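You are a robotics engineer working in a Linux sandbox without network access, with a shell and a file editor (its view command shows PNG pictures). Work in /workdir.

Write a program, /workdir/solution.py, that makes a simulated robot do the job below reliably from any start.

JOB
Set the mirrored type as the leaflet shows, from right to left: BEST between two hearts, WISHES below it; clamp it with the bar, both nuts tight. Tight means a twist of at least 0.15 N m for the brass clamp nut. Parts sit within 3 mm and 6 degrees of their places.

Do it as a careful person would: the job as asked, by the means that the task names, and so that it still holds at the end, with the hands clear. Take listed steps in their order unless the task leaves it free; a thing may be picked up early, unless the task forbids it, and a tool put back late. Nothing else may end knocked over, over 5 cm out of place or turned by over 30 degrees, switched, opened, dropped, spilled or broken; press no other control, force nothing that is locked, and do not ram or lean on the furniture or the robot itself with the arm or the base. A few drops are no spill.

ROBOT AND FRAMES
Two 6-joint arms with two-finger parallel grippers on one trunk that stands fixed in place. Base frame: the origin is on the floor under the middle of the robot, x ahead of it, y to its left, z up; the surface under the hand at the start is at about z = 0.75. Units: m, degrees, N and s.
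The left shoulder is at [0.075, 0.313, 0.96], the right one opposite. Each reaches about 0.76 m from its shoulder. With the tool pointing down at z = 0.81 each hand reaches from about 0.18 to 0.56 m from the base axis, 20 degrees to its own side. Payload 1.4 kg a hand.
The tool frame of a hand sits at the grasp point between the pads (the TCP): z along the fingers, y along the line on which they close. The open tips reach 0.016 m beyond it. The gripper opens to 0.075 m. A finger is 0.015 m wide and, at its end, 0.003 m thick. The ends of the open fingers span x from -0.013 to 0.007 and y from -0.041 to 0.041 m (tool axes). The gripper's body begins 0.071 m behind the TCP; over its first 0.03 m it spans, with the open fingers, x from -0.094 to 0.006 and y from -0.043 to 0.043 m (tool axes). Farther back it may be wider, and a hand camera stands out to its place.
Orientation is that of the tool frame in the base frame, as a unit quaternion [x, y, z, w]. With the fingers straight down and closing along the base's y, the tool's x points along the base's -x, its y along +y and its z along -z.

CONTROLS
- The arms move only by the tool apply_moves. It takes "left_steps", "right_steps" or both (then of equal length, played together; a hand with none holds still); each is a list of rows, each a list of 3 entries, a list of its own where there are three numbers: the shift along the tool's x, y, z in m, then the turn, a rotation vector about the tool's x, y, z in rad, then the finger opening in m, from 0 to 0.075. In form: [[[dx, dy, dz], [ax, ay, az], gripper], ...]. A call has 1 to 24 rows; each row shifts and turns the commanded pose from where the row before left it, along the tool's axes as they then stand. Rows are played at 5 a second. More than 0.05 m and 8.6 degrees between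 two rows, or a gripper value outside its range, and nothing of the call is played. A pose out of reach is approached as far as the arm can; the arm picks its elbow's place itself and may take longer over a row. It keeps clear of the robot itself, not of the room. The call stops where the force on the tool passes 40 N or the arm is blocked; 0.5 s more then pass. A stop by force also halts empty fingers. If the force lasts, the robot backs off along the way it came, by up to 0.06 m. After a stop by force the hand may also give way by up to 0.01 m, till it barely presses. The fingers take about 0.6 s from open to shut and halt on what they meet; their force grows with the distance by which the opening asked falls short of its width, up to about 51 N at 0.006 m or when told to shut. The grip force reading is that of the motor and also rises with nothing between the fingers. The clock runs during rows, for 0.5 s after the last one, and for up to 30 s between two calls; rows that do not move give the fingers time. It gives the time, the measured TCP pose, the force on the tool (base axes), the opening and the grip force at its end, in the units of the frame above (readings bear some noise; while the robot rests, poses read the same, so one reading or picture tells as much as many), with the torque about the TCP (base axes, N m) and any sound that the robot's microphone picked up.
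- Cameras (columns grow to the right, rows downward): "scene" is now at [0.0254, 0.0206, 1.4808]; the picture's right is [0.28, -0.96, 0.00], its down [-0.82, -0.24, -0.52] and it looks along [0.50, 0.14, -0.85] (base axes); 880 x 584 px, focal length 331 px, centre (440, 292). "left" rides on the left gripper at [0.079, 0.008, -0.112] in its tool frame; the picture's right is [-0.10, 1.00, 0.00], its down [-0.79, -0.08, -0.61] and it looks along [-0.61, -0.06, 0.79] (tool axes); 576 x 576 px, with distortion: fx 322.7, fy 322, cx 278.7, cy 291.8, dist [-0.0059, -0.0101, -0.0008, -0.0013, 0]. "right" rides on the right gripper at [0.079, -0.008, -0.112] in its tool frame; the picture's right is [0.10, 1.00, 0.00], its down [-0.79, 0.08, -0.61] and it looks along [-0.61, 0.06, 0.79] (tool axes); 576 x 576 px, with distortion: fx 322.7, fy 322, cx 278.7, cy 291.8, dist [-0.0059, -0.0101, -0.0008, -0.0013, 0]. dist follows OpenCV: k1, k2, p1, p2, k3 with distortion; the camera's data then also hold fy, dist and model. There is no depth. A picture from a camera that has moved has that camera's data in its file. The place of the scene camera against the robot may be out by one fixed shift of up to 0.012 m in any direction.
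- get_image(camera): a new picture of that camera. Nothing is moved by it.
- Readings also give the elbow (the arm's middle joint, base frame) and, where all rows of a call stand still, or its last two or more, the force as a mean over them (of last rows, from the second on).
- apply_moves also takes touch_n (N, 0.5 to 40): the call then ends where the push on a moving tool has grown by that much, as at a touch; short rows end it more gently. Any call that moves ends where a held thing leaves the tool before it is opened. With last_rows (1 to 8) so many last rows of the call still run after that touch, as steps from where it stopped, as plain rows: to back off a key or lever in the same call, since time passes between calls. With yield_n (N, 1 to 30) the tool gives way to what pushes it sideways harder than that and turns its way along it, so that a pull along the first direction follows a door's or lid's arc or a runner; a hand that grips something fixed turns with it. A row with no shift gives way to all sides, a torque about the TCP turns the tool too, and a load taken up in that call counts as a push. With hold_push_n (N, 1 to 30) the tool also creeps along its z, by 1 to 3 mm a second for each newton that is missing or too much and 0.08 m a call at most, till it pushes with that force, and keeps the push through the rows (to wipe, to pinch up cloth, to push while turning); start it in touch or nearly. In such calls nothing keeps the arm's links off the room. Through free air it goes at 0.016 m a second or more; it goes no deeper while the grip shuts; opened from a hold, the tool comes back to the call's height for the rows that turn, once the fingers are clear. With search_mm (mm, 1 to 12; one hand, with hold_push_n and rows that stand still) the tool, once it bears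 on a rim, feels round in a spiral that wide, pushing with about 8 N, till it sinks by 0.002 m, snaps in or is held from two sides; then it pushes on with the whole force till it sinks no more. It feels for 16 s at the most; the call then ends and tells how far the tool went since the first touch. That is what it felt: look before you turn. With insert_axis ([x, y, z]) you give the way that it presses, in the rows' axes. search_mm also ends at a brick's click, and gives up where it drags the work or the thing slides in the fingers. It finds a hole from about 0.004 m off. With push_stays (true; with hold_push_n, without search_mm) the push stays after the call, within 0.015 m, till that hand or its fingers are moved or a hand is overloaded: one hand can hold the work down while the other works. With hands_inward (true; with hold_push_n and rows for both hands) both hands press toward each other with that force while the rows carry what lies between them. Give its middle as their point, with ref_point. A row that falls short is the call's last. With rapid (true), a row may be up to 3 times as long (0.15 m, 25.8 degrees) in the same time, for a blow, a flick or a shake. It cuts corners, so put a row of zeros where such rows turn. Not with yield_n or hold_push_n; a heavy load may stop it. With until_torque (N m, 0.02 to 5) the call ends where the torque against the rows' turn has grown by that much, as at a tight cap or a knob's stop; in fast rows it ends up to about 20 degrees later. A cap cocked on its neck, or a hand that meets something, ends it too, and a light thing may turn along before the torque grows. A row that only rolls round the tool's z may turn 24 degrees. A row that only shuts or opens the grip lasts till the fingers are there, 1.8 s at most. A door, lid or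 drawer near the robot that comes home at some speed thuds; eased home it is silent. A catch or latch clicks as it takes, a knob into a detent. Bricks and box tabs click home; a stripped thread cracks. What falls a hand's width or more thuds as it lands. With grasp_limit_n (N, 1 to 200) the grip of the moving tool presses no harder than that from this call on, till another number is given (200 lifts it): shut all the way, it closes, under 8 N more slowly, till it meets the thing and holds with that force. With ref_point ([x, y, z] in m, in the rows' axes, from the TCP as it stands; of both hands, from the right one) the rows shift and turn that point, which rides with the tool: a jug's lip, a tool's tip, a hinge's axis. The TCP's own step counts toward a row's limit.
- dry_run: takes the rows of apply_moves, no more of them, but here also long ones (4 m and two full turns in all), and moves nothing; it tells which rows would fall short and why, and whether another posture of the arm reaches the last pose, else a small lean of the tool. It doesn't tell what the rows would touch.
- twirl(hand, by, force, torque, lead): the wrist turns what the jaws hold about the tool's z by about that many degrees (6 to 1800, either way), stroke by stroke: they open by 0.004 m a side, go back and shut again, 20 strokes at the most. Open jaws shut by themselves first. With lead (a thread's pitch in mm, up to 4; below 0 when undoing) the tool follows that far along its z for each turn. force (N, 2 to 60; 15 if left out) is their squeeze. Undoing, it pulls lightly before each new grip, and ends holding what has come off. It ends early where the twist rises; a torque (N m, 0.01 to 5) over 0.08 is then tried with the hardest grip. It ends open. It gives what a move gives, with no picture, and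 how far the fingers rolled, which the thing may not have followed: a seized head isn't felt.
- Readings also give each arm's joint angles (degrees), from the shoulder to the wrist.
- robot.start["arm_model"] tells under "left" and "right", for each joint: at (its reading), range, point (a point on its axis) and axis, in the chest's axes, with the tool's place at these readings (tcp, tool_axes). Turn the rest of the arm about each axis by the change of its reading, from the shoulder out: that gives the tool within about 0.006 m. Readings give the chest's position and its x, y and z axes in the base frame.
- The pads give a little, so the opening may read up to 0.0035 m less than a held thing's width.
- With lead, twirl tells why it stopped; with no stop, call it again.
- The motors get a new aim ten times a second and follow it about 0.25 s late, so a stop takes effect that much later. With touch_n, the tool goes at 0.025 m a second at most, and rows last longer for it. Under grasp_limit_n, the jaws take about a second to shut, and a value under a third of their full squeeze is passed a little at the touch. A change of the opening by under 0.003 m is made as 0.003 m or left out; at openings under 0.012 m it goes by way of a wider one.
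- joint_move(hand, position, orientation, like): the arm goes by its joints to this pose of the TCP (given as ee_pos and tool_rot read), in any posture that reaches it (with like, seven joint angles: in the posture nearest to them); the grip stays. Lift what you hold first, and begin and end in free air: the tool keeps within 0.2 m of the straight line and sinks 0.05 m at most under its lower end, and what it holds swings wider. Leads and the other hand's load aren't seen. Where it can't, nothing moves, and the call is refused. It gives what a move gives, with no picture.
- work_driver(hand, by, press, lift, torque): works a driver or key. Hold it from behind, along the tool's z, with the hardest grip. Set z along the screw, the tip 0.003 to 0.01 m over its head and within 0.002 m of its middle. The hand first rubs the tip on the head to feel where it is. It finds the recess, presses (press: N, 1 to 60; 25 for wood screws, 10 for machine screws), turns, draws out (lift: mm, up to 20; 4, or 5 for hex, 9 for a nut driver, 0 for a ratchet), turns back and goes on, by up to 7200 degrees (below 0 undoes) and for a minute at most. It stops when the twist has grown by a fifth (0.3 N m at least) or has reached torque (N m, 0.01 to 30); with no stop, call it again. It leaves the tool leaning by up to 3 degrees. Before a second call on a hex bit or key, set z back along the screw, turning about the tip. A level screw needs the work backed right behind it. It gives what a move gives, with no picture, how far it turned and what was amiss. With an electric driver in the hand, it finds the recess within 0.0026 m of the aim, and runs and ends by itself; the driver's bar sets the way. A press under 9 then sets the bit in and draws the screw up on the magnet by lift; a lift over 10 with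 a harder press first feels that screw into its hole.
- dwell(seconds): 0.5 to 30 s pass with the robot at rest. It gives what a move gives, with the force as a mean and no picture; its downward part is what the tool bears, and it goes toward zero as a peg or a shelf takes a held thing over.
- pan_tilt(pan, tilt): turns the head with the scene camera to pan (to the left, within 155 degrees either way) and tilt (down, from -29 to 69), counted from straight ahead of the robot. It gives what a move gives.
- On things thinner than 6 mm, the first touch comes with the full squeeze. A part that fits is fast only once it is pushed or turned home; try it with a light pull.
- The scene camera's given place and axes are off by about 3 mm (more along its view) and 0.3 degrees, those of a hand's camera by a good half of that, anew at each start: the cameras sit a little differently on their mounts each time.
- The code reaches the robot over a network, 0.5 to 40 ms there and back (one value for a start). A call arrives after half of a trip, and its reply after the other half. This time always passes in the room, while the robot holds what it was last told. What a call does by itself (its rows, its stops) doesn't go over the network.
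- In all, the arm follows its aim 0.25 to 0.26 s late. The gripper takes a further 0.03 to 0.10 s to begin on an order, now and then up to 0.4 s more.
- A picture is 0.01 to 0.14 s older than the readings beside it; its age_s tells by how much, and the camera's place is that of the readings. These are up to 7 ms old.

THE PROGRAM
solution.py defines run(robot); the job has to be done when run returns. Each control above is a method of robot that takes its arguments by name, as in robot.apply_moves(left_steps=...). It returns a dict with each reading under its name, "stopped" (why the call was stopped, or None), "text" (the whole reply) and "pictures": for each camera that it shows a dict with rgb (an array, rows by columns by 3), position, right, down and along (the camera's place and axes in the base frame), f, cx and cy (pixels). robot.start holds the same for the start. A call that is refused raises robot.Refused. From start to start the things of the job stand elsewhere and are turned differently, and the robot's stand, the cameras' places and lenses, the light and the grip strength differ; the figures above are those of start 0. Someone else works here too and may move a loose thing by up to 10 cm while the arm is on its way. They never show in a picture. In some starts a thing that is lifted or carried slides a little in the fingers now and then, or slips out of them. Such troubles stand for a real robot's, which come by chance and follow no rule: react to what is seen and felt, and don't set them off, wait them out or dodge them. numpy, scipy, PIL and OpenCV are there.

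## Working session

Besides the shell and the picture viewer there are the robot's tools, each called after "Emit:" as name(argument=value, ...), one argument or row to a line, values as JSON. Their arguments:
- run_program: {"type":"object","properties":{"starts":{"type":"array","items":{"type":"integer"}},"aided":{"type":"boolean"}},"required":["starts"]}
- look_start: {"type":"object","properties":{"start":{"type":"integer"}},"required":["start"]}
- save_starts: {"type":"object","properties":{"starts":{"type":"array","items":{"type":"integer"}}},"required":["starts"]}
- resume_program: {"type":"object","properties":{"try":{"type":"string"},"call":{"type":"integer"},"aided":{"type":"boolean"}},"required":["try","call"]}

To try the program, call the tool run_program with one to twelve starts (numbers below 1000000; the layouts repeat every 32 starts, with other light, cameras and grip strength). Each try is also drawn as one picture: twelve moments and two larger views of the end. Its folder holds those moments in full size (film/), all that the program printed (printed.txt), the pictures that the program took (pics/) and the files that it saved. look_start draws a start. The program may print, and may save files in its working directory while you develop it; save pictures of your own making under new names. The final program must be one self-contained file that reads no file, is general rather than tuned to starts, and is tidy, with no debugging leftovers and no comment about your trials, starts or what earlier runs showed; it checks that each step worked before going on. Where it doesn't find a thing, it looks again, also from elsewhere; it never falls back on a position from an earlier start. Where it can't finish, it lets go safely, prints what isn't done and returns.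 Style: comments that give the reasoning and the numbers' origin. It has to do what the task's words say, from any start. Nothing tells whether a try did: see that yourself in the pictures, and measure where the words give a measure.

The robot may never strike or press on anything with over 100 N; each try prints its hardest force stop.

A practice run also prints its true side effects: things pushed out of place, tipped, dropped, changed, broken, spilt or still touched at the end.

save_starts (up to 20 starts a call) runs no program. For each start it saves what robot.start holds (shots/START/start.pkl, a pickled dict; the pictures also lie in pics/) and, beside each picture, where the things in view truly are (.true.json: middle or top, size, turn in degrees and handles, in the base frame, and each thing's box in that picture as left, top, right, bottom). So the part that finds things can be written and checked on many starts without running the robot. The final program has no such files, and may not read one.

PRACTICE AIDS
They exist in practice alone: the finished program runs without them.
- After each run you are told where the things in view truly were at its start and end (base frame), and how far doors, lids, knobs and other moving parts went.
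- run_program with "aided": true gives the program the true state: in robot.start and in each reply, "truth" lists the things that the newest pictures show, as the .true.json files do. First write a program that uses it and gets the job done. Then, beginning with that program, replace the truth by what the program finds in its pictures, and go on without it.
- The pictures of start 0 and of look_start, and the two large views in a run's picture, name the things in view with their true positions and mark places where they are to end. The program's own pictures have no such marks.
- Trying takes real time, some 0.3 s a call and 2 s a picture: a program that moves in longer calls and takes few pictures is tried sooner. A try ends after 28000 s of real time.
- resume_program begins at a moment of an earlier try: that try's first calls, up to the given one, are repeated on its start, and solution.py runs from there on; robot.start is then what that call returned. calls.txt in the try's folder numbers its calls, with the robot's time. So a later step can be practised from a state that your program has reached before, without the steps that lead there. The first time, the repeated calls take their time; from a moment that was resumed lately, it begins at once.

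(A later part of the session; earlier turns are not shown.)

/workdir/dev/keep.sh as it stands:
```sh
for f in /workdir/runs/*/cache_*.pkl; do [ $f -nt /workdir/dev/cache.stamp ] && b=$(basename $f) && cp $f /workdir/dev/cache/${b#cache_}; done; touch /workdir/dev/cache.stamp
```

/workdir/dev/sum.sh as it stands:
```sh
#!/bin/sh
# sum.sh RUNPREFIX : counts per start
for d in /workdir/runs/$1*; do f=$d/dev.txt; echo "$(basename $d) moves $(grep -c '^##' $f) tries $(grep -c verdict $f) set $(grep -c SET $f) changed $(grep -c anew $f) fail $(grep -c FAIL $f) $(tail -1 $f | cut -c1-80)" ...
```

Emit:
run_program(
  starts=[114,96,101,102,103,107,108,109,110,111],
  aided=true,
)

```text
start 114: the program ran to its end; ended at 943 s after 641 calls; force stops 0; side effects: none; picture: runs/041_start114/film.png
truly, at the start (base frame, m): heart type block middle [0.502, 0.211, 0.774], turned 20.0 degrees; letter b type block middle [0.558, -0.249, 0.774], turned 117.0 degrees; letter e type block middle [0.475, 0.16, 0.77], turned -50.0 degrees; letter s type block middle [0.389, -0.268, 0.765], turned -73.0 degrees; letter t type block middle [0.647, 0.237, 0.774], turned -9.0 degrees; heart type block middle [0.61, -0.416, 0.76], turned 55.0 degrees; letter w type block middle [0.551, 0.301, 0.76], turned 145.0 degrees; letter i type block middle [0.44, -0.303, 0.765], turned 86.0 degrees; letter s type block middle [0.497, -0.358, 0.774], turned -113.0 degrees; letter h type block middle [0.499, -0.249, 0.774], turned -163.0 degrees; letter e type block middle [0.466, 0.088, 0.76], turned 2.0 degrees; letter s type block middle [0.511, 0.26, 0.774], turned 44.0 degrees; clamp bar middle [0.651, -0.06, 0.771], turned -90.0 degrees; brass clamp nut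 middle [0.552, -0.332, 0.764], turned -7.0 degrees; brass clamp nut middle [0.628, -0.328, 0.764], turned -2.0 degrees; desk top right drawer middle [0.512, -0.612, 0.636], slid to 0.0 (shut 0.0, open 0.33)
truly, at the end (base frame, m): heart type block middle [0.577, -0.12, 0.78], turned -90.0 degrees; letter b type block middle [0.576, -0.096, 0.78], turned -90.0 degrees; letter e type block middle [0.577, -0.072, 0.78], turned -89.0 degrees; letter s type block middle [0.389, -0.268, 0.765], turned -73.0 degrees; letter t type block middle [0.647, 0.237, 0.774], turned -9.0 degrees; heart type block middle [0.61, -0.416, 0.76], turned 55.0 degrees; letter w type block middle [0.551, 0.301, 0.76], turned 145.0 degrees; letter i type block middle [0.44, -0.303, 0.765], turned 86.0 degrees; letter s type block middle [0.497, -0.358, 0.774], turned -113.0 degrees; letter h type block middle [0.499, -0.249, 0.774], turned -163.0 degrees; letter e type block middle [0.466, 0.088, 0.76], turned 2.0 degrees; letter s type block middle [0.511, 0.26, 0.774], turned 44.0 degrees; clamp bar middle [0.651, -0.06, 0.771], turned -90.0 degrees; brass clamp nut middle [0.552, -0.332, 0.764], turned -7.0 degrees; brass clamp nut middle [0.628, -0.328, 0.764], turned -2.0 degrees; desk top left drawer middle [0.512, 0.489, 0.636], slid to 0.0 (shut 0.0, open 0.33)
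truly, parts that move: desk top right drawer slides from 0 (shut) to 330 (open) mm: 0 at the start, 0 to 0 on the way, 0 at the end; desk top left drawer slides from 0 (shut) to 330 (open) mm: 0 at the start, 0 to 0 on the way, 0 at the end
Trying again: the E block isn't where it should be.
Trying again: the S block is out of reach.
Trying again: the S block is out of reach.
Trying again: the S block is out of reach.
Trying again: the S block is out of reach.
Trying again: the S block is out of reach.
Trying again: the S block is out of reach.
Trying again: the S block is out of reach.
Trying again: the S block is out of reach.
Trying again: the S block is out of reach.
Trying again: the block is out of reach.
Trying again: the block is out of reach.
Trying again: the block is out of reach.
Trying again: the block is out of reach.
Trying again: the block is out of reach.
Trying again: the S block is out of reach.
Trying again: the S block is out of reach.
Trying again: the S block is out of reach.
Trying again: the S block is out of reach.
Trying again: the S block is out of reach.
Trying again: the S block is out of reach.
Trying again: the S block is out of reach.
Trying again: the S block is out of reach.
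Trying again: the S block is out of reach.
Trying again: the S block is out of reach.
Not done: setting the type, laying the bar, tightening the nuts (the S block is out of reach).

start 96: the program ran to its end; ended at 1390 s after 933 calls; force stops 0; side effects: none; picture: runs/041_start96/film.png
truly, at the start (base frame, m): heart type block middle [0.367, 0.367, 0.76], turned 137.0 degrees; letter b type block middle [0.557, -0.202, 0.774], turned 0.0 degrees; letter e type block middle [0.519, 0.284, 0.774], turned 43.0 degrees; letter s type block middle [0.357, -0.13, 0.765], turned -133.0 degrees; letter t type block middle [0.448, 0.399, 0.76], turned -176.0 degrees; heart type block middle [0.254, -0.139, 0.765], turned -60.0 degrees; letter i type block middle [0.439, -0.214, 0.774], turned -100.0 degrees; letter s type block middle [0.394, -0.264, 0.774], turned 16.0 degrees; letter h type block middle [0.451, -0.287, 0.774], turned 69.0 degrees; letter e type block middle [0.549, 0.22, 0.774], turned -90.0 degrees; letter s type block middle [0.364, 0.301, 0.76], turned -14.0 degrees; clamp bar middle [0.551, 0.04, 0.771], turned -90.0 degrees; brass clamp nut middle [0.499, -0.152, 0.764], turned 17.0 degrees; brass clamp nut middle [0.424, -0.169, 0.764], turned -164.0 degrees; letter n type block middle [0.429, 0.22, 0.774], turned -90.0 degrees; letter f type block middle [0.489, 0.22, 0.774], turned -90.0 degrees
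truly, at the end (base frame, m): heart type block middle [0.476, 0.102, 0.78], turned -90.0 degrees; letter b type block middle [0.476, 0.006, 0.78], turned -90.0 degrees; letter e type block middle [0.476, 0.029, 0.78], turned -90.0 degrees; letter s type block middle [0.476, 0.053, 0.78], turned -90.0 degrees; letter t type block middle [0.476, 0.077, 0.78], turned -90.0 degrees; heart type block middle [0.476, -0.019, 0.78], turned -90.0 degrees; letter w type block middle [0.432, -0.019, 0.78], turned -90.0 degrees; letter i type block middle [0.432, 0.005, 0.78], turned -90.0 degrees; letter s type block middle [0.432, 0.102, 0.78], turned -90.0 degrees; letter h type block middle [0.432, 0.053, 0.78], turned -90.0 degrees; letter e type block middle [0.432, 0.077, 0.78], turned -90.0 degrees; letter s type block middle [0.432, 0.029, 0.78], turned -89.0 degrees; clamp bar middle [0.453, 0.042, 0.777], turned -90.0 degrees; brass clamp nut middle [0.454, -0.067, 0.786], turned 44.0 degrees; brass clamp nut middle [0.454, 0.149, 0.785], turned -87.0 degrees; letter a type block middle [0.489, 0.331, 0.774], turned -90.0 degrees
Planning anew: the T block lies otherwise than it seemed.
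Planning anew: the heart block lies otherwise than it seemed.
Trying again: the block isn't where it should be.
Planning anew: the S block lies otherwise than it seemed.
The type is set and clamped, and both nuts are tight.

start 101: the program ran to its end; ended at 1568 s after 1048 calls; force stops 0; side effects: none; picture: runs/041_start101/film.png
truly, at the start (base frame, m): heart type block middle [0.473, 0.258, 0.774], turned -81.0 degrees; letter b type block middle [0.373, -0.139, 0.769], turned -105.0 degrees; letter e type block middle [0.549, 0.33, 0.774], turned -90.0 degrees; letter s type block middle [0.49, -0.162, 0.774], turned 176.0 degrees; letter t type block middle [0.523, 0.288, 0.774], turned -157.0 degrees; heart type block middle [0.489, -0.309, 0.765], turned 47.0 degrees; letter w type block middle [0.515, 0.399, 0.76], turned -58.0 degrees; letter i type block middle [0.395, -0.271, 0.774], turned 119.0 degrees; letter s type block middle [0.314, -0.134, 0.765], turned 83.0 degrees; letter h type block middle [0.455, -0.255, 0.774], turned 0.0 degrees; letter e type block middle [0.549, 0.22, 0.774], turned -90.0 degrees; letter s type block middle [0.392, 0.305, 0.774], turned -114.0 degrees; clamp bar middle [0.551, 0.04, 0.771], turned -90.0 degrees; brass clamp nut middle [0.553, -0.305, 0.755], turned 176.0 degrees; brass clamp nut middle [0.503, -0.223, 0.764], turned 52.0 degrees; letter a type block middle [0.489, 0.33, 0.774], turned -90.0 degrees
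truly, at the end (base frame, m): heart type block middle [0.476, -0.019, 0.78], turned -90.0 degrees; letter b type block middle [0.476, 0.005, 0.78], turned -90.0 degrees; letter e type block middle [0.432, 0.077, 0.78], turned -91.0 degrees; letter s type block middle [0.476, 0.053, 0.78], turned -90.0 degrees; letter t type block middle [0.476, 0.077, 0.78], turned -90.0 degrees; heart type block middle [0.476, 0.101, 0.78], turned -90.0 degrees; letter w type block middle [0.432, -0.019, 0.78], turned -91.0 degrees; letter i type block middle [0.432, 0.005, 0.78], turned -90.0 degrees; letter s type block middle [0.432, 0.029, 0.78], turned -90.0 degrees; letter h type block middle [0.432, 0.053, 0.78], turned -90.0 degrees; letter e type block middle [0.476, 0.029, 0.78], turned -90.0 degrees; letter s type block middle [0.432, 0.101, 0.78], turned -91.0 degrees; clamp bar middle [0.453, 0.041, 0.777], turned -90.0 degrees; brass clamp nut middle [0.454, -0.067, 0.786], turned -2.0 degrees; brass clamp nut middle [0.454, 0.149, 0.785], turned 11.0 degrees; letter a type block middle [0.489, 0.331, 0.774], turned -90.0 degrees
Planning anew: the W block lies otherwise than it seemed.
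Trying again: the right hand was stopped: stopped in row 5 (right hand): the held thing left the tool; the commanded pose is now the measured one.
Planning anew: the S block lies otherwise than it seemed.
Planning anew: the E block lies otherwise than it seemed.
The type is set and clamped, and both nuts are tight.

start 102: the program ran to its end; ended at 1036 s after 772 calls; force stops 0; side effects: none; picture: runs/041_start102/film.png
truly, at the start (base frame, m): heart type block middle [0.393, 0.268, 0.774], turned -42.0 degrees; letter b type block middle [0.532, -0.196, 0.774], turned 134.0 degrees; letter e type block middle [0.537, 0.273, 0.774], turned -175.0 degrees; letter s type block middle [0.421, -0.147, 0.774], turned -140.0 degrees; letter t type block middle [0.507, 0.383, 0.77], turned 139.0 degrees; heart type block middle [0.479, -0.253, 0.774], turned -176.0 degrees; letter w type block middle [0.402, 0.416, 0.764], turned 9.0 degrees; letter i type block middle [0.372, -0.284, 0.769], turned -114.0 degrees; letter s type block middle [0.489, -0.14, 0.774], turned -90.0 degrees; letter h type block middle [0.335, -0.193, 0.765], turned 91.0 degrees; letter e type block middle [0.549, 0.22, 0.774], turned -90.0 degrees; letter s type block middle [0.48, 0.265, 0.774], turned -100.0 degrees; clamp bar middle [0.551, 0.04, 0.771], turned -90.0 degrees; brass clamp nut middle [0.416, -0.238, 0.764], turned 100.0 degrees; brass clamp nut middle [0.477, -0.308, 0.755], turned -27.0 degrees; letter n type block middle [0.429, 0.22, 0.774], turned -90.0 degrees
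truly, at the end (base frame, m): heart type block middle [0.476, 0.101, 0.78], turned -89.0 degrees; letter b type block middle [0.476, 0.004, 0.78], turned -90.0 degrees; letter e type block middle [0.537, 0.273, 0.774], turned -175.0 degrees; letter s type block middle [0.421, -0.147, 0.774], turned -140.0 degrees; letter t type block middle [0.476, 0.077, 0.78], turned -90.0 degrees; heart type block middle [0.476, -0.02, 0.78], turned -90.0 degrees; letter w type block middle [0.432, -0.02, 0.78], turned -89.0 degrees; letter i type block middle [0.271, 0.057, 0.764], turned -31.0 degrees; letter s type block middle [0.476, 0.053, 0.78], turned -90.0 degrees; letter h type block middle [0.335, -0.193, 0.765], turned 91.0 degrees; letter e type block middle [0.477, 0.028, 0.78], turned -90.0 degrees; letter s type block middle [0.338, -0.045, 0.765], turned 179.0 degrees; clamp bar middle [0.551, 0.04, 0.771], turned -90.0 degrees; brass clamp nut middle [0.416, -0.238, 0.764], turned 100.0 degrees; brass clamp nut middle [0.477, -0.308, 0.755], turned -27.0 degrees; letter a type block middle [0.489, 0.33, 0.774], turned -90.0 degrees
Trying again: the E block didn't go into its pocket.
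Planning anew: the W block lies otherwise than it seemed.
Trying again: the block isn't where it should be.
Planning anew: the S block lies otherwise than it seemed.
Trying again: the block isn't where it should be.
Planning anew: the T block lies otherwise than it seemed.
Not done: setting the type, laying the bar, tightening the nuts (no I was found).

start 103: the program ran to its end; ended at 1187 s after 761 calls; force stops 0; side effects: none; picture: runs/041_start103/film.png
truly, at the start (base frame, m): heart type block middle [0.436, 0.352, 0.774], turned 5.0 degrees; letter b type block middle [0.404, -0.279, 0.774], turned -79.0 degrees; letter e type block middle [0.52, 0.408, 0.764], turned -164.0 degrees; letter s type block middle [0.516, -0.155, 0.774], turned 115.0 degrees; letter t type block middle [0.558, 0.279, 0.774], turned 85.0 degrees; heart type block middle [0.375, -0.197, 0.77], turned 113.0 degrees; letter w type block middle [0.488, 0.261, 0.774], turned -93.0 degrees; letter i type block middle [0.228, -0.132, 0.765], turned -160.0 degrees; letter s type block middle [0.409, -0.124, 0.774], turned -154.0 degrees; letter h type block middle [0.545, -0.215, 0.774], turned 138.0 degrees; letter e type block middle [0.532, 0.232, 0.774], turned 88.0 degrees; letter s type block middle [0.363, 0.334, 0.76], turned -21.0 degrees; clamp bar middle [0.551, 0.04, 0.771], turned -90.0 degrees; brass clamp nut middle [0.452, -0.31, 0.755], turned 107.0 degrees; brass clamp nut middle [0.511, -0.288, 0.764], turned -49.0 degrees; letter a type block middle [0.489, 0.33, 0.774], turned -90.0 degrees
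truly, at the end (base frame, m): heart type block middle [0.476, -0.019, 0.78], turned -90.0 degrees; letter b type block middle [0.475, 0.005, 0.78], turned -90.0 degrees; letter e type block middle [0.432, 0.077, 0.78], turned -90.0 degrees; letter s type block middle [0.475, 0.053, 0.78], turned -90.0 degrees; letter t type block middle [0.476, 0.077, 0.78], turned -89.0 degrees; heart type block middle [0.476, 0.101, 0.78], turned -89.0 degrees; letter w type block middle [0.432, -0.019, 0.78], turned -90.0 degrees; letter i type block middle [0.432, 0.005, 0.78], turned -90.0 degrees; letter s type block middle [0.432, 0.029, 0.78], turned -90.0 degrees; letter h type block middle [0.432, 0.053, 0.78], turned -90.0 degrees; letter e type block middle [0.475, 0.029, 0.78], turned -90.0 degrees; letter s type block middle [0.432, 0.101, 0.78], turned -90.0 degrees; clamp bar middle [0.453, 0.041, 0.777], turned -90.0 degrees; brass clamp nut middle [0.454, 0.149, 0.785], turned -101.0 degrees; brass clamp nut middle [0.454, -0.067, 0.786], turned -24.0 degrees; letter a type block middle [0.489, 0.331, 0.774], turned -90.0 degrees
Planning anew: the E block lies otherwise than it seemed.
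Planning anew: the S block lies otherwise than it seemed.
The type is set and clamped, and both nuts are tight.

start 107: the program ran to its end; ended at 1344 s after 879 calls; force stops 0; side effects: none; picture: runs/041_start107/film.png
truly, at the start (base frame, m): heart type block middle [0.415, 0.292, 0.76], turned -173.0 degrees; letter b type block middle [0.566, -0.185, 0.774], turned 167.0 degrees; letter e type block middle [0.59, 0.16, 0.774], turned -83.0 degrees; letter s type block middle [0.454, -0.29, 0.774], turned -60.0 degrees; letter t type block middle [0.613, 0.286, 0.774], turned -19.0 degrees; heart type block middle [0.49, -0.371, 0.76], turned -107.0 degrees; letter w type block middle [0.485, 0.219, 0.774], turned 19.0 degrees; letter i type block middle [0.346, -0.252, 0.765], turned 124.0 degrees; letter s type block middle [0.603, -0.371, 0.76], turned -178.0 degrees; letter h type block middle [0.494, -0.196, 0.774], turned 61.0 degrees; letter e type block middle [0.405, 0.19, 0.76], turned 139.0 degrees; letter s type block middle [0.484, 0.303, 0.774], turned -104.0 degrees; clamp bar middle [0.601, -0.01, 0.771], turned -90.0 degrees; brass clamp nut middle [0.319, -0.175, 0.755], turned -123.0 degrees; brass clamp nut middle [0.542, -0.278, 0.764], turned 63.0 degrees; letter n type block middle [0.479, 0.17, 0.774], turned -90.0 degrees
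truly, at the end (base frame, m): heart type block middle [0.526, -0.069, 0.78], turned -90.0 degrees; letter b type block middle [0.526, -0.045, 0.78], turned -90.0 degrees; letter e type block middle [0.526, -0.021, 0.78], turned -90.0 degrees; letter s type block middle [0.526, 0.003, 0.78], turned -90.0 degrees; letter t type block middle [0.526, 0.027, 0.78], turned -90.0 degrees; heart type block middle [0.526, 0.051, 0.78], turned -89.0 degrees; letter w type block middle [0.482, -0.069, 0.78], turned -90.0 degrees; letter i type block middle [0.482, -0.045, 0.78], turned -90.0 degrees; letter s type block middle [0.482, 0.051, 0.78], turned -89.0 degrees; letter h type block middle [0.482, 0.003, 0.78], turned -90.0 degrees; letter e type block middle [0.482, 0.027, 0.78], turned -90.0 degrees; letter s type block middle [0.482, -0.021, 0.78], turned -90.0 degrees; clamp bar middle [0.503, -0.009, 0.777], turned -90.0 degrees; brass clamp nut middle [0.505, 0.099, 0.785], turned -117.0 degrees; brass clamp nut middle [0.504, -0.117, 0.786], turned 179.0 degrees; letter a type block middle [0.539, 0.281, 0.774], turned -90.0 degrees
truly, parts that move: desk top left drawer slides from 0 (shut) to 330 (open) mm: 0 at the start, 0 to 0 on the way, 0 at the end; desk top right drawer slides from 0 (shut) to 330 (open) mm: 0 at the start, 0 to 0 on the way, 0 at the end
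Planning anew: the heart block lies otherwise than it seemed.
Planning anew: the heart block lies otherwise than it seemed.
Planning anew: the S block lies otherwise than it seemed.
The type is set and clamped, and both nuts are tight.

start 108: the program ran to its end; ended at 1266 s after 838 calls; force stops 0; side effects: none; picture: runs/041_start108/film.png
truly, at the start (base frame, m): heart type block middle [0.429, 0.275, 0.774], turned -90.0 degrees; letter b type block middle [0.549, -0.147, 0.774], turned 0.0 degrees; letter e type block middle [0.549, 0.33, 0.774], turned -90.0 degrees; letter s type block middle [0.298, -0.135, 0.765], turned -134.0 degrees; letter t type block middle [0.558, 0.288, 0.774], turned 0.0 degrees; heart type block middle [0.511, -0.269, 0.774], turned 10.0 degrees; letter w type block middle [0.36, 0.312, 0.76], turned 109.0 degrees; letter i type block middle [0.426, -0.217, 0.774], turned -154.0 degrees; letter s type block middle [0.505, -0.175, 0.774], turned -66.0 degrees; letter h type block middle [0.391, -0.152, 0.774], turned -178.0 degrees; letter e type block middle [0.549, 0.22, 0.774], turned -90.0 degrees; letter s type block middle [0.505, 0.391, 0.76], turned 79.0 degrees; clamp bar middle [0.551, 0.04, 0.771], turned -90.0 degrees; brass clamp nut middle [0.427, -0.28, 0.764], turned 166.0 degrees; brass clamp nut middle [0.436, -0.156, 0.764], turned -75.0 degrees; letter n type block middle [0.429, 0.22, 0.774], turned -90.0 degrees
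truly, at the end (base frame, m): heart type block middle [0.476, -0.019, 0.78], turned -90.0 degrees; letter b type block middle [0.476, 0.006, 0.78], turned -90.0 degrees; letter e type block middle [0.432, 0.077, 0.78], turned -90.0 degrees; letter s type block middle [0.476, 0.053, 0.78], turned -90.0 degrees; letter t type block middle [0.476, 0.077, 0.78], turned -90.0 degrees; heart type block middle [0.476, 0.102, 0.78], turned -90.0 degrees; letter w type block middle [0.432, -0.019, 0.78], turned -90.0 degrees; letter i type block middle [0.432, 0.005, 0.78], turned -90.0 degrees; letter s type block middle [0.432, 0.03, 0.78], turned -90.0 degrees; letter h type block middle [0.432, 0.054, 0.78], turned -90.0 degrees; letter e type block middle [0.476, 0.029, 0.78], turned -90.0 degrees; letter s type block middle [0.432, 0.101, 0.78], turned -90.0 degrees; clamp bar middle [0.453, 0.041, 0.777], turned -90.0 degrees; brass clamp nut middle [0.454, -0.067, 0.786], turned -15.0 degrees; brass clamp nut middle [0.454, 0.149, 0.785], turned 28.0 degrees; letter a type block middle [0.489, 0.331, 0.774], turned -90.0 degrees
Planning anew: the W block lies otherwise than it seemed.
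Trying again: the nut isn't where it should be.
The type is set and clamped, and both nuts are tight.

start 109: the program ran to its end; ended at 1452 s after 992 calls; force stops 0; side effects: none; picture: runs/041_start109/film.png
truly, at the start (base frame, m): heart type block middle [0.357, 0.243, 0.76], turned -156.0 degrees; letter b type block middle [0.435, -0.216, 0.774], turned -95.0 degrees; letter e type block middle [0.553, 0.38, 0.771], turned 145.0 degrees; letter s type block middle [0.318, -0.202, 0.765], turned 119.0 degrees; letter t type block middle [0.554, 0.303, 0.774], turned 149.0 degrees; heart type block middle [0.488, -0.124, 0.774], turned 149.0 degrees; letter w type block middle [0.478, 0.398, 0.76], turned -55.0 degrees; letter i type block middle [0.345, -0.143, 0.765], turned -4.0 degrees; letter s type block middle [0.442, -0.285, 0.774], turned 97.0 degrees; letter h type block middle [0.543, -0.155, 0.774], turned -23.0 degrees; letter e type block middle [0.56, 0.253, 0.774], turned -56.0 degrees; letter s type block middle [0.444, 0.399, 0.76], turned 18.0 degrees; clamp bar middle [0.551, 0.04, 0.771], turned -90.0 degrees; brass clamp nut middle [0.385, -0.286, 0.761], turned 158.0 degrees; brass clamp nut middle [0.524, -0.286, 0.764], turned 98.0 degrees; letter a type block middle [0.489, 0.33, 0.774], turned -90.0 degrees
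truly, at the end (base frame, m): heart type block middle [0.476, 0.101, 0.78], turned -90.0 degrees; letter b type block middle [0.476, 0.005, 0.78], turned -90.0 degrees; letter e type block middle [0.432, 0.077, 0.78], turned -90.0 degrees; letter s type block middle [0.432, 0.029, 0.78], turned -90.0 degrees; letter t type block middle [0.476, 0.077, 0.78], turned -90.0 degrees; heart type block middle [0.476, -0.019, 0.78], turned -90.0 degrees; letter w type block middle [0.432, -0.019, 0.78], turned -90.0 degrees; letter i type block middle [0.432, 0.005, 0.78], turned 90.0 degrees; letter s type block middle [0.476, 0.053, 0.78], turned -90.0 degrees; letter h type block middle [0.432, 0.053, 0.78], turned -90.0 degrees; letter e type block middle [0.476, 0.029, 0.78], turned -90.0 degrees; letter s type block middle [0.432, 0.101, 0.78], turned -90.0 degrees; clamp bar middle [0.453, 0.041, 0.777], turned -90.0 degrees; brass clamp nut middle [0.454, 0.149, 0.785], turned 163.0 degrees; brass clamp nut middle [0.454, -0.067, 0.786], turned 151.0 degrees; letter a type block middle [0.489, 0.331, 0.774], turned -90.0 degrees
Planning anew: the heart block lies otherwise than it seemed.
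Planning anew: the W block lies otherwise than it seemed.
Planning anew: the S block lies otherwise than it seemed.
Trying again: the bar didn't go over its stud.
The type is set and clamped, and both nuts are tight.

start 110: the program ran to its end; ended at 1306 s after 880 calls; force stops 0; side effects: none; picture: runs/041_start110/film.png
truly, at the start (base frame, m): heart type block middle [0.461, 0.26, 0.774], turned 104.0 degrees; letter b type block middle [0.45, -0.174, 0.774], turned 28.0 degrees; letter e type block middle [0.541, 0.226, 0.774], turned 62.0 degrees; letter s type block middle [0.426, -0.272, 0.77], turned -132.0 degrees; letter t type block middle [0.6, 0.137, 0.774], turned 90.0 degrees; heart type block middle [0.544, -0.293, 0.774], turned 66.0 degrees; letter w type block middle [0.417, 0.335, 0.76], turned 118.0 degrees; letter i type block middle [0.413, -0.349, 0.76], turned 78.0 degrees; letter s type block middle [0.517, -0.172, 0.774], turned 74.0 degrees; letter h type block middle [0.546, -0.234, 0.774], turned -134.0 degrees; letter e type block middle [0.405, 0.225, 0.76], turned -96.0 degrees; letter s type block middle [0.548, 0.346, 0.76], turned 134.0 degrees; clamp bar middle [0.601, -0.01, 0.771], turned -90.0 degrees; brass clamp nut middle [0.598, -0.303, 0.764], turned 44.0 degrees; brass clamp nut middle [0.482, -0.23, 0.764], turned 133.0 degrees; letter n type block middle [0.479, 0.17, 0.774], turned -90.0 degrees
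truly, at the end (base frame, m): heart type block middle [0.526, -0.069, 0.78], turned -90.0 degrees; letter b type block middle [0.526, -0.045, 0.78], turned -90.0 degrees; letter e type block middle [0.526, -0.021, 0.78], turned -90.0 degrees; letter s type block middle [0.526, 0.003, 0.78], turned -90.0 degrees; letter t type block middle [0.526, 0.027, 0.78], turned -90.0 degrees; heart type block middle [0.526, 0.051, 0.78], turned -90.0 degrees; letter w type block middle [0.482, -0.069, 0.78], turned -90.0 degrees; letter i type block middle [0.482, -0.045, 0.78], turned -90.0 degrees; letter s type block middle [0.482, -0.021, 0.78], turned -90.0 degrees; letter h type block middle [0.482, 0.003, 0.78], turned -90.0 degrees; letter e type block middle [0.482, 0.027, 0.78], turned -90.0 degrees; letter s type block middle [0.482, 0.051, 0.78], turned -90.0 degrees; clamp bar middle [0.503, -0.009, 0.777], turned -90.0 degrees; brass clamp nut middle [0.505, 0.099, 0.785], turned 116.0 degrees; brass clamp nut middle [0.504, -0.117, 0.786], turned -54.0 degrees; letter a type block middle [0.539, 0.281, 0.774], turned -90.0 degrees
truly, parts that move: desk top left drawer slides from 0 (shut) to 330 (open) mm: 0 at the start, 0 to 0 on the way, 0 at the end; desk top right drawer slides from 0 (shut) to 330 (open) mm: 0 at the start, 0 to 0 on the way, 0 at the end
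Planning anew: the W block lies otherwise than it seemed.
Planning anew: the I block lies otherwise than it seemed.
The type is set and clamped, and both nuts are tight.

start 111: the program did not end by itself; ended at 16460 s after 10203 calls; force stops 0; side effects: none; picture: runs/041_start111/film.png
truly, at the start (base frame, m): heart type block middle [0.554, 0.346, 0.76], turned 161.0 degrees; letter b type block middle [0.295, -0.192, 0.765], turned -171.0 degrees; letter e type block middle [0.519, 0.349, 0.76], turned 99.0 degrees; letter s type block middle [0.41, -0.239, 0.76], turned 4.0 degrees; letter t type block middle [0.567, 0.216, 0.774], turned 24.0 degrees; heart type block middle [0.512, -0.265, 0.774], turned 99.0 degrees; letter w type block middle [0.496, 0.228, 0.774], turned 8.0 degrees; letter i type block middle [0.457, -0.354, 0.77], turned 27.0 degrees; letter s type block middle [0.506, -0.176, 0.774], turned -93.0 degrees; letter h type block middle [0.61, -0.313, 0.774], turned 57.0 degrees; letter e type block middle [0.599, 0.17, 0.774], turned -90.0 degrees; letter s type block middle [0.446, 0.217, 0.774], turned -92.0 degrees; clamp bar middle [0.601, -0.01, 0.771], turned -90.0 degrees; brass clamp nut middle [0.373, -0.285, 0.755], turned 40.0 degrees; brass clamp nut middle [0.554, -0.309, 0.764], turned -36.0 degrees; letter n type block middle [0.479, 0.17, 0.774], turned -90.0 degrees
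truly, at the end (base frame, m): heart type block middle [0.453, 0.245, 0.78], turned -92.0 degrees; letter b type block middle [0.449, 0.149, 0.78], turned -92.0 degrees; letter e type block middle [0.408, 0.223, 0.78], turned -92.0 degrees; letter s type block middle [0.409, 0.247, 0.78], turned -92.0 degrees; letter t type block middle [0.452, 0.221, 0.78], turned -92.0 degrees; heart type block middle [0.449, 0.126, 0.78], turned -93.0 degrees; letter w type block middle [0.34, 0.13, 0.764], turned -51.0 degrees; letter i type block middle [0.324, 0.159, 0.764], turned 92.0 degrees; letter s type block middle [0.451, 0.198, 0.78], turned -92.0 degrees; letter h type block middle [0.408, 0.2, 0.78], turned -92.0 degrees; letter e type block middle [0.451, 0.173, 0.78], turned -92.0 degrees; letter s type block middle [0.318, 0.184, 0.764], turned -102.0 degrees; clamp bar middle [0.491, -0.005, 0.763], turned -89.0 degrees; brass clamp nut middle [0.373, -0.285, 0.755], turned 40.0 degrees; brass clamp nut middle [0.468, -0.115, 0.764], turned -38.0 degrees; steel type chase middle [0.429, 0.187, 0.775], turned -92.0 degrees
truly, parts that move: desk top right drawer slides from 0 (shut) to 330 (open) mm: 0 at the start, 0 to 0 on the way, 0 at the end
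ch.
Trying again: the bar is out of reach.
Trying again: the bar is out of reach.
Trying again: the bar is out of reach.
Trying again: the bar is out of reach.
Trying again: the bar is out of reach.
Trying again: the bar is out of reach.
Trying again: the bar is out of reach.
Trying again: the bar is out of reach.
Trying again: the bar is out of reach.
Trying again: the bar is out of reach.
Trying again: the bar is out of reach.
Trying again: the bar is out of reach.
Trying again: the bar is out of reach.
Trying again: the bar is out of reach.
Trying again: the bar is out of reach.
Trying again: the bar is out of reach.
Trying again: the bar is out of reach.
Trying again: the bar is out of reach.
Trying again: the bar is out of reach.
Trying again: the bar is out of reach.
Trying again: the bar is out of reach.
Trying again: the bar is out of reach.
Trying again: the bar is out of reach.
Trying again: the bar is out of reach.
Trying again: the bar is out of reach.
Trying again: the bar is out of reach.
Trying again: the bar is out of reach.
Trying again: the bar is out of reach.
Trying again: the bar is out of reach.
Trying again: the bar is out of reach.
Trying again: the bar is out of reach.
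Trying again: the bar is out of reach.
Trying again: the bar is out of reach.
Trying again: the bar is out of reach.
Trying again: the bar is out of reach.
Trying again: the bar is out of reach.
Trying again: the bar is out of reach.
Trying again: the bar is out of reach.
Trying again: the bar is out of reach.
Trying again: the bar is out of reach.
Trying again: the bar is out of reach.
Trying again: the bar is out of reach.
Trying again: the bar is out of reach.
Trying again: the bar is out of reach.
Trying again: the bar is out of reach.
Trying again: the bar is out of reach.
Trying again: the bar is out of reach.
Trying again: the bar is out of reach.
Trying again: the bar is out of reach.
Trying again: the bar is out of reach.
Trying again: the bar is out of reach.
Trying again: the bar is out of reach.
Trying again: the bar is out of reach.
Trying again: the bar is out of reach.
Trying again: the bar is out of reach.
Trying again: the bar is out of reach.
Trying again: the bar is out of reach.
Trying again: the bar is out of reach.
Trying again: the bar is out of reach.
Trying again: the bar is out of reach.
Trying again: the bar is out of reach.
Trying again: the bar is out of reach.
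Trying again: the bar is out of reach.
Trying again: the bar is out of reach.
```

```bash
cd /workdir && sh dev/keep.sh; sh dev/sum.sh 041; grep -n "^##\|FAIL\|CHECKPOINT\|SET\|anew" runs/041_start111/dev.txt | cut -c1-190 | head -90
```

```text
041_start101 moves 35 tries 14 set 14 changed 3 fail 1 >> The type is set and clamped, and both nuts are tight.
041_start102 moves 18 tries 13 set 7 changed 3 fail 3 >> Not done: setting the type, laying the bar, tightening the nuts (no I was fou
041_start103 moves 25 tries 12 set 12 changed 2 fail 0 >> The type is set and clamped, and both nuts are tight.
041_start107 moves 31 tries 12 set 12 changed 3 fail 0 >> The type is set and clamped, and both nuts are tight.
041_start108 moves 26 tries 12 set 12 changed 1 fail 1 >> The type is set and clamped, and both nuts are tight.
041_start109 moves 31 tries 12 set 12 changed 3 fail 1 >> The type is set and clamped, and both nuts are tight.
041_start110 moves 30 tries 12 set 12 changed 2 fail 0 >> The type is set and clamped, and both nuts are tight.
041_start111 moves 24 tries 12 set 12 changed 1 fail 207    chase [ 4.55  3.28 -1.76] 0.15 704 9
041_start114 moves 6 tries 3 set 3 changed 0 fail 25 >> Not done: setting the type, laying the bar, tightening the nuts (the S block 
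041_start96 moves 33 tries 13 set 12 changed 3 fail 1 >> The type is set and clamped, and both nuts are tight.
22:CHECKPOINT survey t=163.5
23:## heart block right cost 1.39 at [   7. -256.    3.] up [-0. -0.  1.] z [-0.34  0.   -0.94] w 22.0 home t=163
39:   SET 0 [('heart', [0, 0, 0], 0, -90.0)]
40:CHECKPOINT fill0 t=206.6
41:## B block right cost 2.56 at [-210. -183.   -6.] up [-0.  0.  1.] z [-0. -0. -1.] w 20.0 ('stop', array([-120.,  -60.]), array([0., 0., 1.])) t=206
47:## B block right cost 1.56 at [-122.  -61.   -6.] up [ 0. -0.  1.] z [-0.34 -0.   -0.94] w 22.0 home t=224
63:   SET 1 [('b', [0, 0, 0], 0, -90.0)]
64:CHECKPOINT fill1 t=253.0
65:## E block left cost 2.77 at [ 97. 181.   3.] up [-0.  0.  1.] z [-0.5   0.   -0.87] w 20.0 ('stop', array([-120.,    0.]), array([0., 0., 1.])) t=253
71:## E block right cost 1.62 at [-120.   -1.   -6.] up [-0.  0.  1.] z [-0.5   0.   -0.87] w 22.0 home t=275
87:   SET 2 [('e', [0, 1, 0], 0, -90.0)]
88:CHECKPOINT fill2 t=307.7
89:## S block right cost 1.75 at [   0. -166.    3.] up [-0. -0.  1.] z [-0.5   0.   -0.87] w 22.0 home t=307
105:   SET 3 [('s', [-1, 0, 0], 0, -90.0)]
106:CHECKPOINT fill3 t=334.2
107:## T block left cost 2.39 at [ 64. 226.   3.] up [0. 0. 1.] z [-0.34  0.   -0.94] w 22.0 home t=334
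123:   SET 4 [('t', [-1, 1, 0], 0, -90.0)]
124:CHECKPOINT fill4 t=366.2
125:## heart block left cost 5.70 at [ 49. 358. -11.] up [-0. -1.  0.] z [-0.17  0.   -0.98] w 30.0 ('stop', array([-120.,  -60.]), array([-0., -1.,  0.])) t=366
131:## heart block right cost 3.56 at [-123.  -60.  -12.] up [ 0. -1.  0.] z [ 0.5  -0.   -0.87] w 22.0 ('stop', array([-120., -120.]), array([ 0.  , -0.17,  0.98])) t=388
137:## heart block left cost 2.07 at [-121. -125.   -7.] up [0. 0. 1.] z [-0.34  0.   -0.94] w 22.0 home t=413
153:   SET 5 [('heart', [-1, 0, 0], 0, -90.0)]
154:CHECKPOINT fill5 t=445.5
155:## W block left cost 2.03 at [ -8. 239.   3.] up [-0.  0.  1.] z [-0. -0. -1.] w 20.0 ('stop', array([-180.,   60.]), array([0., 0., 1.])) t=445
161:## W block right cost 1.03 at [-180.   58.   -6.] up [0. 0. 1.] z [-0. -0. -1.] w 22.0 home t=463
177:   SET 6 [('w', [-1, 1, 0], 0, -89.0)]
178:CHECKPOINT fill6 t=494.9
179:## I block right cost 1.21 at [ -49. -346.   -1.] up [-0.33  0.12  0.93] z [-0.28  0.33 -0.9 ] w 22.0 home t=494
195:   SET 7 [('i', [-1, 0, 0], 0, 90.0)]
196:CHECKPOINT fill7 t=521.3
197:## S block left cost 2.07 at [-57. 228.   5.] up [0. 0. 1.] z [-0.34  0.   -0.94] w 22.0 home t=521
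213:   SET 8 [('s', [-1, 1, 0], 0, -90.0)]
214:CHECKPOINT fill8 t=551.7
215:## H block right cost 2.54 at [ 104. -305.    3.] up [-0.  0.  1.] z [-0.5  -0.   -0.87] w 20.0 ('stop', array([-120., -120.]), array([-0.,  0.,  1.])) t=551
221:## H block right cost 1.39 at [-121. -121.   -6.] up [ 0. -0.  1.] z [-0.34 -0.   -0.94] w 22.0 home t=575
237:   SET 9 [('h', [-1, 1, 0], 0, -90.0)]
238:CHECKPOINT fill9 t=604.4
239:## block left cost 3.00 at [ 14. 359. -11.] up [0. 1. 0.] z [ 0.5   0.   -0.87] w 22.0 ('stop', array([-180.,   30.]), array([0.  , 0.17, 0.98])) t=604
245:## block right cost 2.55 at [-177.   32.   -6.] up [-0.  0.  1.] z [ 0.  0. -1.] w 20.0 ('stop', array([-180.,   90.]), array([0., 0., 1.])) t=633
246:>> Planning anew: the E block lies otherwise than it seemed.
247:## E block left cost 2.41 at [-175.   33.   -6.] up [-0. -0.  1.] z [-0.17 -0.   -0.98] w 22.0 home t=641
263:   SET 10 [('e', [-1, 1, 0], 0, -90.0)]
264:CHECKPOINT fill10 t=674.9
265:## S block right cost 3.55 at [ -97. -229.  -11.] up [-0.  1.  0.] z [-0.5   0.   -0.87] w 22.0 ('stop', array([-180.,  -60.]), array([0.  , 0.34, 0.94])) t=674
271:## S block right cost 1.62 at [-184.  -55.   -6.] up [-0. -0.  1.] z [-0.5   0.   -0.87] w 22.0 home t=700
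287:   SET 11 [('s', [-1, 1, 0], 0, -91.0)]
288:CHECKPOINT fill11 t=729.0
296:CHECKPOINT type t=751.3
297:## bar right cost 2.07 at [ 98. -93.   1.] up [-0.  0.  1.] z [ 0.49  0.14 -0.86] w 19.2 home t=751
308:## bar left cost 2.14 at [-2. 93. 26.] up [0.04 0.09 0.99] z [-0.08  0.04 -1.  ] w 19.2 ('stop', array([-150.,  332.]), array([0., 0., 1.])) t=796
321:CHECKPOINT type t=839.8
322:## bar left cost 2.70 at [-159.  334.  -17.] up [ 0. -0.  1.] z [ 0.34 -0.   -0.94] w 19.2 home t=839
335:   FAIL: the bar is out of reach
346:   FAIL: the bar is out of reach
357:   FAIL: the bar is out of reach
368:   FAIL: the bar is out of reach
379:   FAIL: the bar is out of reach
390:   FAIL: the bar is out of reach
401:   FAIL: the bar is out of reach
412:   FAIL: the bar is out of reach
423:   FAIL: the bar is out of reach
434:   FAIL: the bar is out of reach
445:   FAIL: the bar is out of reach
456:   FAIL: the bar is out of reach
467:   FAIL: the bar is out of reach
478:   FAIL: the bar is out of reach
489:   FAIL: the bar is out of reach
500:   FAIL: the bar is out of reach
511:   FAIL: the bar is out of reach
522:   FAIL: the bar is out of reach
533:   FAIL: the bar is out of reach
544:   FAIL: the bar is out of reach
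555:   FAIL: the bar is out of reach
566:   FAIL: the bar is out of reach
577:   FAIL: the bar is out of reach
588:   FAIL: the bar is out of reach
599:   FAIL: the bar is out of reach
610:   FAIL: the bar is out of reach
621:   FAIL: the bar is out of reach
632:   FAIL: the bar is out of reach
643:   FAIL: the bar is out of reach
654:   FAIL: the bar is out of reach
665:   FAIL: the bar is out of reach
676:   FAIL: the bar is out of reach
687:   FAIL: the bar is out of reach
698:   FAIL: the bar is out of reach
709:   FAIL: the bar is out of reach
720:   FAIL: the bar is out of reach
731:   FAIL: the bar is out of reach
742:   FAIL: the bar is out of reach
```

```bash
cd /workdir
sed -n 296,348p runs/041_start111/dev.txt | cut -c1-260; du -sh runs/041_start111; df -h /workdir | tail -1
```

```text
CHECKPOINT type t=751.3
## bar right cost 2.07 at [ 98. -93.   1.] up [-0.  0.  1.] z [ 0.49  0.14 -0.86] w 19.2 home t=751
   reached [-0.52  0.43 -0.29]
   held 0.80 [-0.19  0.47  1.44]
   took 0.84 [ 0.72 -0.47 -1.15] 0.1 0.0191
   held 0.74 [-0.35  0.14  0.56]
   chase [-1.03 -1.72 -0.66] 0.85 570 2
   hover [ 0.12 -1.2  24.73] [ 1.42 -3.27 54.56] [-7.94 -0.03 -0.34] 0.0191 [([-1, -3, 40], 8, -90.0)]
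   land [-0.41  1.34 12.9 ] [-1.08 -0.88 43.76] [-8.21 -0.07  0.18] 0.0191 [([-2, 0, 29], 8, -90.0)]
   level [-1.02  3.39  5.63] [-0.91  3.16 15.63] [-2.65 -0.39 -0.02] 0.0187 [([-2, 0, 21], 8, -90.0)]
   press [-0.83  2.86  4.81] [-0.44  2.78 10.37] [-1.48 -0.39 -0.1 ] 0.0187 [([-2, 0, 21], 9, -90.0)]
   bar check 0.60 [  -1.78 -105.71    3.41   -1.7   109.35   23.61] [([-1, 0, 20], 12, -90.0)]
## bar left cost 2.14 at [-2. 93. 26.] up [0.04 0.09 0.99] z [-0.08  0.04 -1.  ] w 19.2 ('stop', array([-150.,  332.]), array([0., 0., 1.])) t=796
   reached [-1.18  0.71 -1.92]
   held 0.62 [ 0.89  0.6  -0.03]
   took 0.76 [ 0.29 -0.61  1.95] 0.5 0.0191
   held 0.51 [ 0.78  0.22 -0.35]
   put bar 0.60 [-9.    1.78  0.18] 0.4
   chase [ 0.34  4.6  -1.16] 0.12 924 9
   chase [-2.03 -5.33 -0.63] 0.12 813 9
   chase [-3.42  2.44 -0.91] 0.10 886 9
   chase [-2.18 -1.63  0.52] 0.14 850 9
   chase [-4.09  2.62 -0.46] 0.12 906 9
   chase [-0.8  -4.56 -1.26] 0.08 590 9
   misses 
CHECKPOINT type t=839.8
## bar left cost 2.70 at [-159.  334.  -17.] up [ 0. -0.  1.] z [ 0.34 -0.   -0.94] w 19.2 home t=839
   reached [-0.07 -1.41 -1.93]
   held 0.67 [1.35 0.98 1.16]
   took 0.73 [-1.28 -0.99  0.78] 0.1 0.0187
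   held 0.66 [-0.19  0.    0.25]
   chase [ 3.48 -1.41 -1.29] 0.13 571 9
   hover [ 0.79 -0.16 24.19] [ 0.44  2.08 55.24] [-8.27  0.08 -0.1 ] 0.0187 [([-1, 2, 58], 15, -90.0)]
   land [-5.87  2.33  6.54] [-4.65  4.04 33.64] [-7.21  1.56  0.23] 0.0187 [([-6, 4, 39], 14, -89.0)]
   level [-12.06   5.82  -6.97] [-11.91   5.84 -10.19] [0.85 1.31 0.05] 0.0187 [([-12, 4, 10], 6, -89.0)]
   press [-14.69   8.98 -12.17] [-13.08   9.22 -22.21] [2.66 2.1  0.48] 0.0187 [([-14, 6, 2], 5, -89.0)]
   bar check 0.35 [ -15.45 -106.39    8.15  -19.17  109.11   22.46] [([-14, 5, -8], 0, -89.0)]
   bar 0.73 [-15.62  96.9   -7.8 ] [-0.01  1.   -0.  ] [-0.  0.  1.] [([-14, 5, -8], 0, -89.0)]
   bar check 0.73 [ -15.92  112.89  -11.82  -11.98 -103.07  -11.62] [([-14, 5, -8], 0, -89.0)]
   FAIL: the bar is out of reach
>> Trying again: the bar is out of reach.
   bar 0.74 [-15.46  96.66  -7.76] [-0.01  1.   -0.  ] [-0.  0.  1.] [([-14, 5, -8], 0, -89.0)]
   bar check 0.74 [ -15.76  112.65  -11.78  -11.83 -103.31  -11.55] [([-14, 5, -8], 0, -89.0)]
   chase [-2.46 -1.98  0.18] 0.23 557 9
   chase [-1.76 -6.66 -0.46] 0.22 535 9
   chase [-0.77 -0.45 -0.38] 0.13 487 9
   chase [ 1.26  0.45 -1.44] 0.25 493 9
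   chase [-0.9   3.56 -0.66] 0.15 743 9
   chase [-7.48 -0.63  1.73] 0.20 541 9
   misses 
   FAIL: the bar is out of reach
>> Trying again: the bar is out of reach.
   bar 0.69 [-15.58  98.65  -7.97] [-0.02  1.    0.  ] [ 0. -0.  1.] [([-14, 5, -8], 0, -89.0)]
3.0G	runs/041_start111
/dev/vda        252G  9.1G   73G  12% /
```

```bash
cd /workdir && grep -v "   chase\|   hover\|   held\|above\|land  \|corner\|press " runs/041_start114/dev.txt | cut -c1-200 | head -70
```

```text
left 8 [-0.31  0.35  0.16 -0.28 -0.52 -0.08] [-1.34  9.09  3.9 ] [ 0.66 -0.22 -0.23] [ 0.03  0.85 -0.68]
right 8 [-0.22  0.43  0.08  0.    1.49  2.23] [-5.64  0.48  3.06] [-0.37 -0.29 -0.17] [-0.3  -0.84 -1.69]
   bar 0.71 [97.57 90.63 -0.16] [0. 1. 0.] [ 0. -0.  1.] [([96, 0, 0], 0, -90.0)]
   bar check 0.71 [  97.5   106.63   -4.16   98.35 -109.37   -4.17] [([96, 0, 0], 0, -90.0)]
   found S block 0.80 [-166. -210.   -6.]
   found N block 0.75 [-25. 179.   3.]
   found A block 0.80 [ 35. 291.   3.]
   found I block 0.75 [-115. -246.   -6.]
   found S block 0.78 [ -58. -301.    2.]
   found F block 0.74 [ 36. 181.   3.]
   found E block 0.67 [-79. 222.  -0.]
   found B block 0.72 [   4. -190.    3.]
   found nut 0.79 [  74. -271.   -7.]
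   found block 0.70 [ -3. 362. -11.]
   found nut 0.74 [  -2. -275.   -7.]
   found H block 0.68 [ -56. -191.    1.]
   found block 0.63 [  57. -359.  -11.]
   found S block 0.80 [-43. 321.   6.]
   found T block 0.75 [ 92. 298.   3.]
   found heart block 0.75 [-52. 272.   3.]
   found block 0.74 [-88. 149. -11.]
CHECKPOINT survey t=144.9
## heart block left cost 2.42 at [-52. 272.   3.] up [ 0. -0.  1.] z [ 0.  0. -1.] w 20.0 ('stop', array([-180.,    0.]), array([0., 0., 1.])) t=144
   reached [-0.11  0.46 -0.05]
   took 0.79 [ 0.81 -0.84 -1.09] 0.1 0.019
   put heart block 0.82 [-1.24  1.04  0.26] 0.9
## heart block right cost 1.42 at [-181.    1.   -6.] up [-0. -0.  1.] z [ 0.34 -0.   -0.94] w 22.0 home t=175
   reached [ 0.33 -0.64  0.19]
   took 0.79 [1.12 1.04 1.4 ] 0.1 0.0218
   verdict -7.7 [-0.15 -0.57 -2.33] 0.6
   misses 0:0.3
   SET 0 [('heart', [0, 0, 0], 0, -90.0)]
CHECKPOINT fill0 t=211.1
## B block right cost 2.20 at [   4. -190.    3.] up [-0.  0.  1.] z [-0.64  0.   -0.77] w 22.0 home t=211
   reached [-0.69 -0.18 -1.17]
   took 0.78 [-0.73  1.22  1.62] 0.0 0.0214
   verdict -5.6 [0.35 0.67 0.13] 0.8
   misses 1:0.3
   SET 1 [('b', [-1, 0, 0], 0, -90.0)]
CHECKPOINT fill1 t=240.8
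## E block left cost 3.83 at [-79. 222.  -0.] up [ 0.28 -0.32  0.91] z [-0.16  0.28 -0.95] w 22.0 ('stop', array([-150.,  270.]), array([ 0., -0.,  1.])) t=240
   FAIL: the E block isn't where it should be
>> Trying again: the E block isn't where it should be.
   found E block 0.78 [-95. 232. -11.]
## E block left cost 4.37 at [-95. 232. -11.] up [ 0. -1.  0.] z [-0.77  0.   -0.64] w 22.0 ('stop', array([-150.,  270.]), array([ 0.  , -0.17,  0.98])) t=262
   reached [-0.5  -0.8   0.01]
   took 0.79 [-0.21 -0.99  0.3 ] 0.1 0.0211
   put E block 0.83 [-3.25 -3.27  0.16] 5.0
## E block right cost 3.16 at [-153.  267.   -6.] up [-0.  0.  1.] z [-0.64  0.   -0.77] w 22.0 home t=286
   reached [ 1.    0.56 -0.09]
   took 0.74 [-1.28  0.85 -1.64] 0.0 0.0211
   verdict -4.2 [-0.57  2.7   1.79] 2.8
   misses 2:0.4
   SET 2 [('e', [0, 0, 0], 0, -89.0)]
CHECKPOINT fill2 t=320.7
   FAIL: the S block is out of reach
>> Trying again: the S block is out of reach.
   found S block 0.69 [-165. -212.   -6.]
   FAIL: the S block is out of reach
>> Trying again: the S block is out of reach.
   reread block heart block
   found S block 0.67 [ -56. -302.    4.]
   FAIL: the S block is out of reach
>> Trying again: the S block is out of reach.
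   found S block 0.72 [-42. 321.   6.]
   FAIL: the S block is out of reach
>> Trying again: the S block is out of reach.
   found S block 0.46 [-165. -211.   -6.]
   FAIL: the S block is out of reach
>> Trying again: the S block is out of reach.
```

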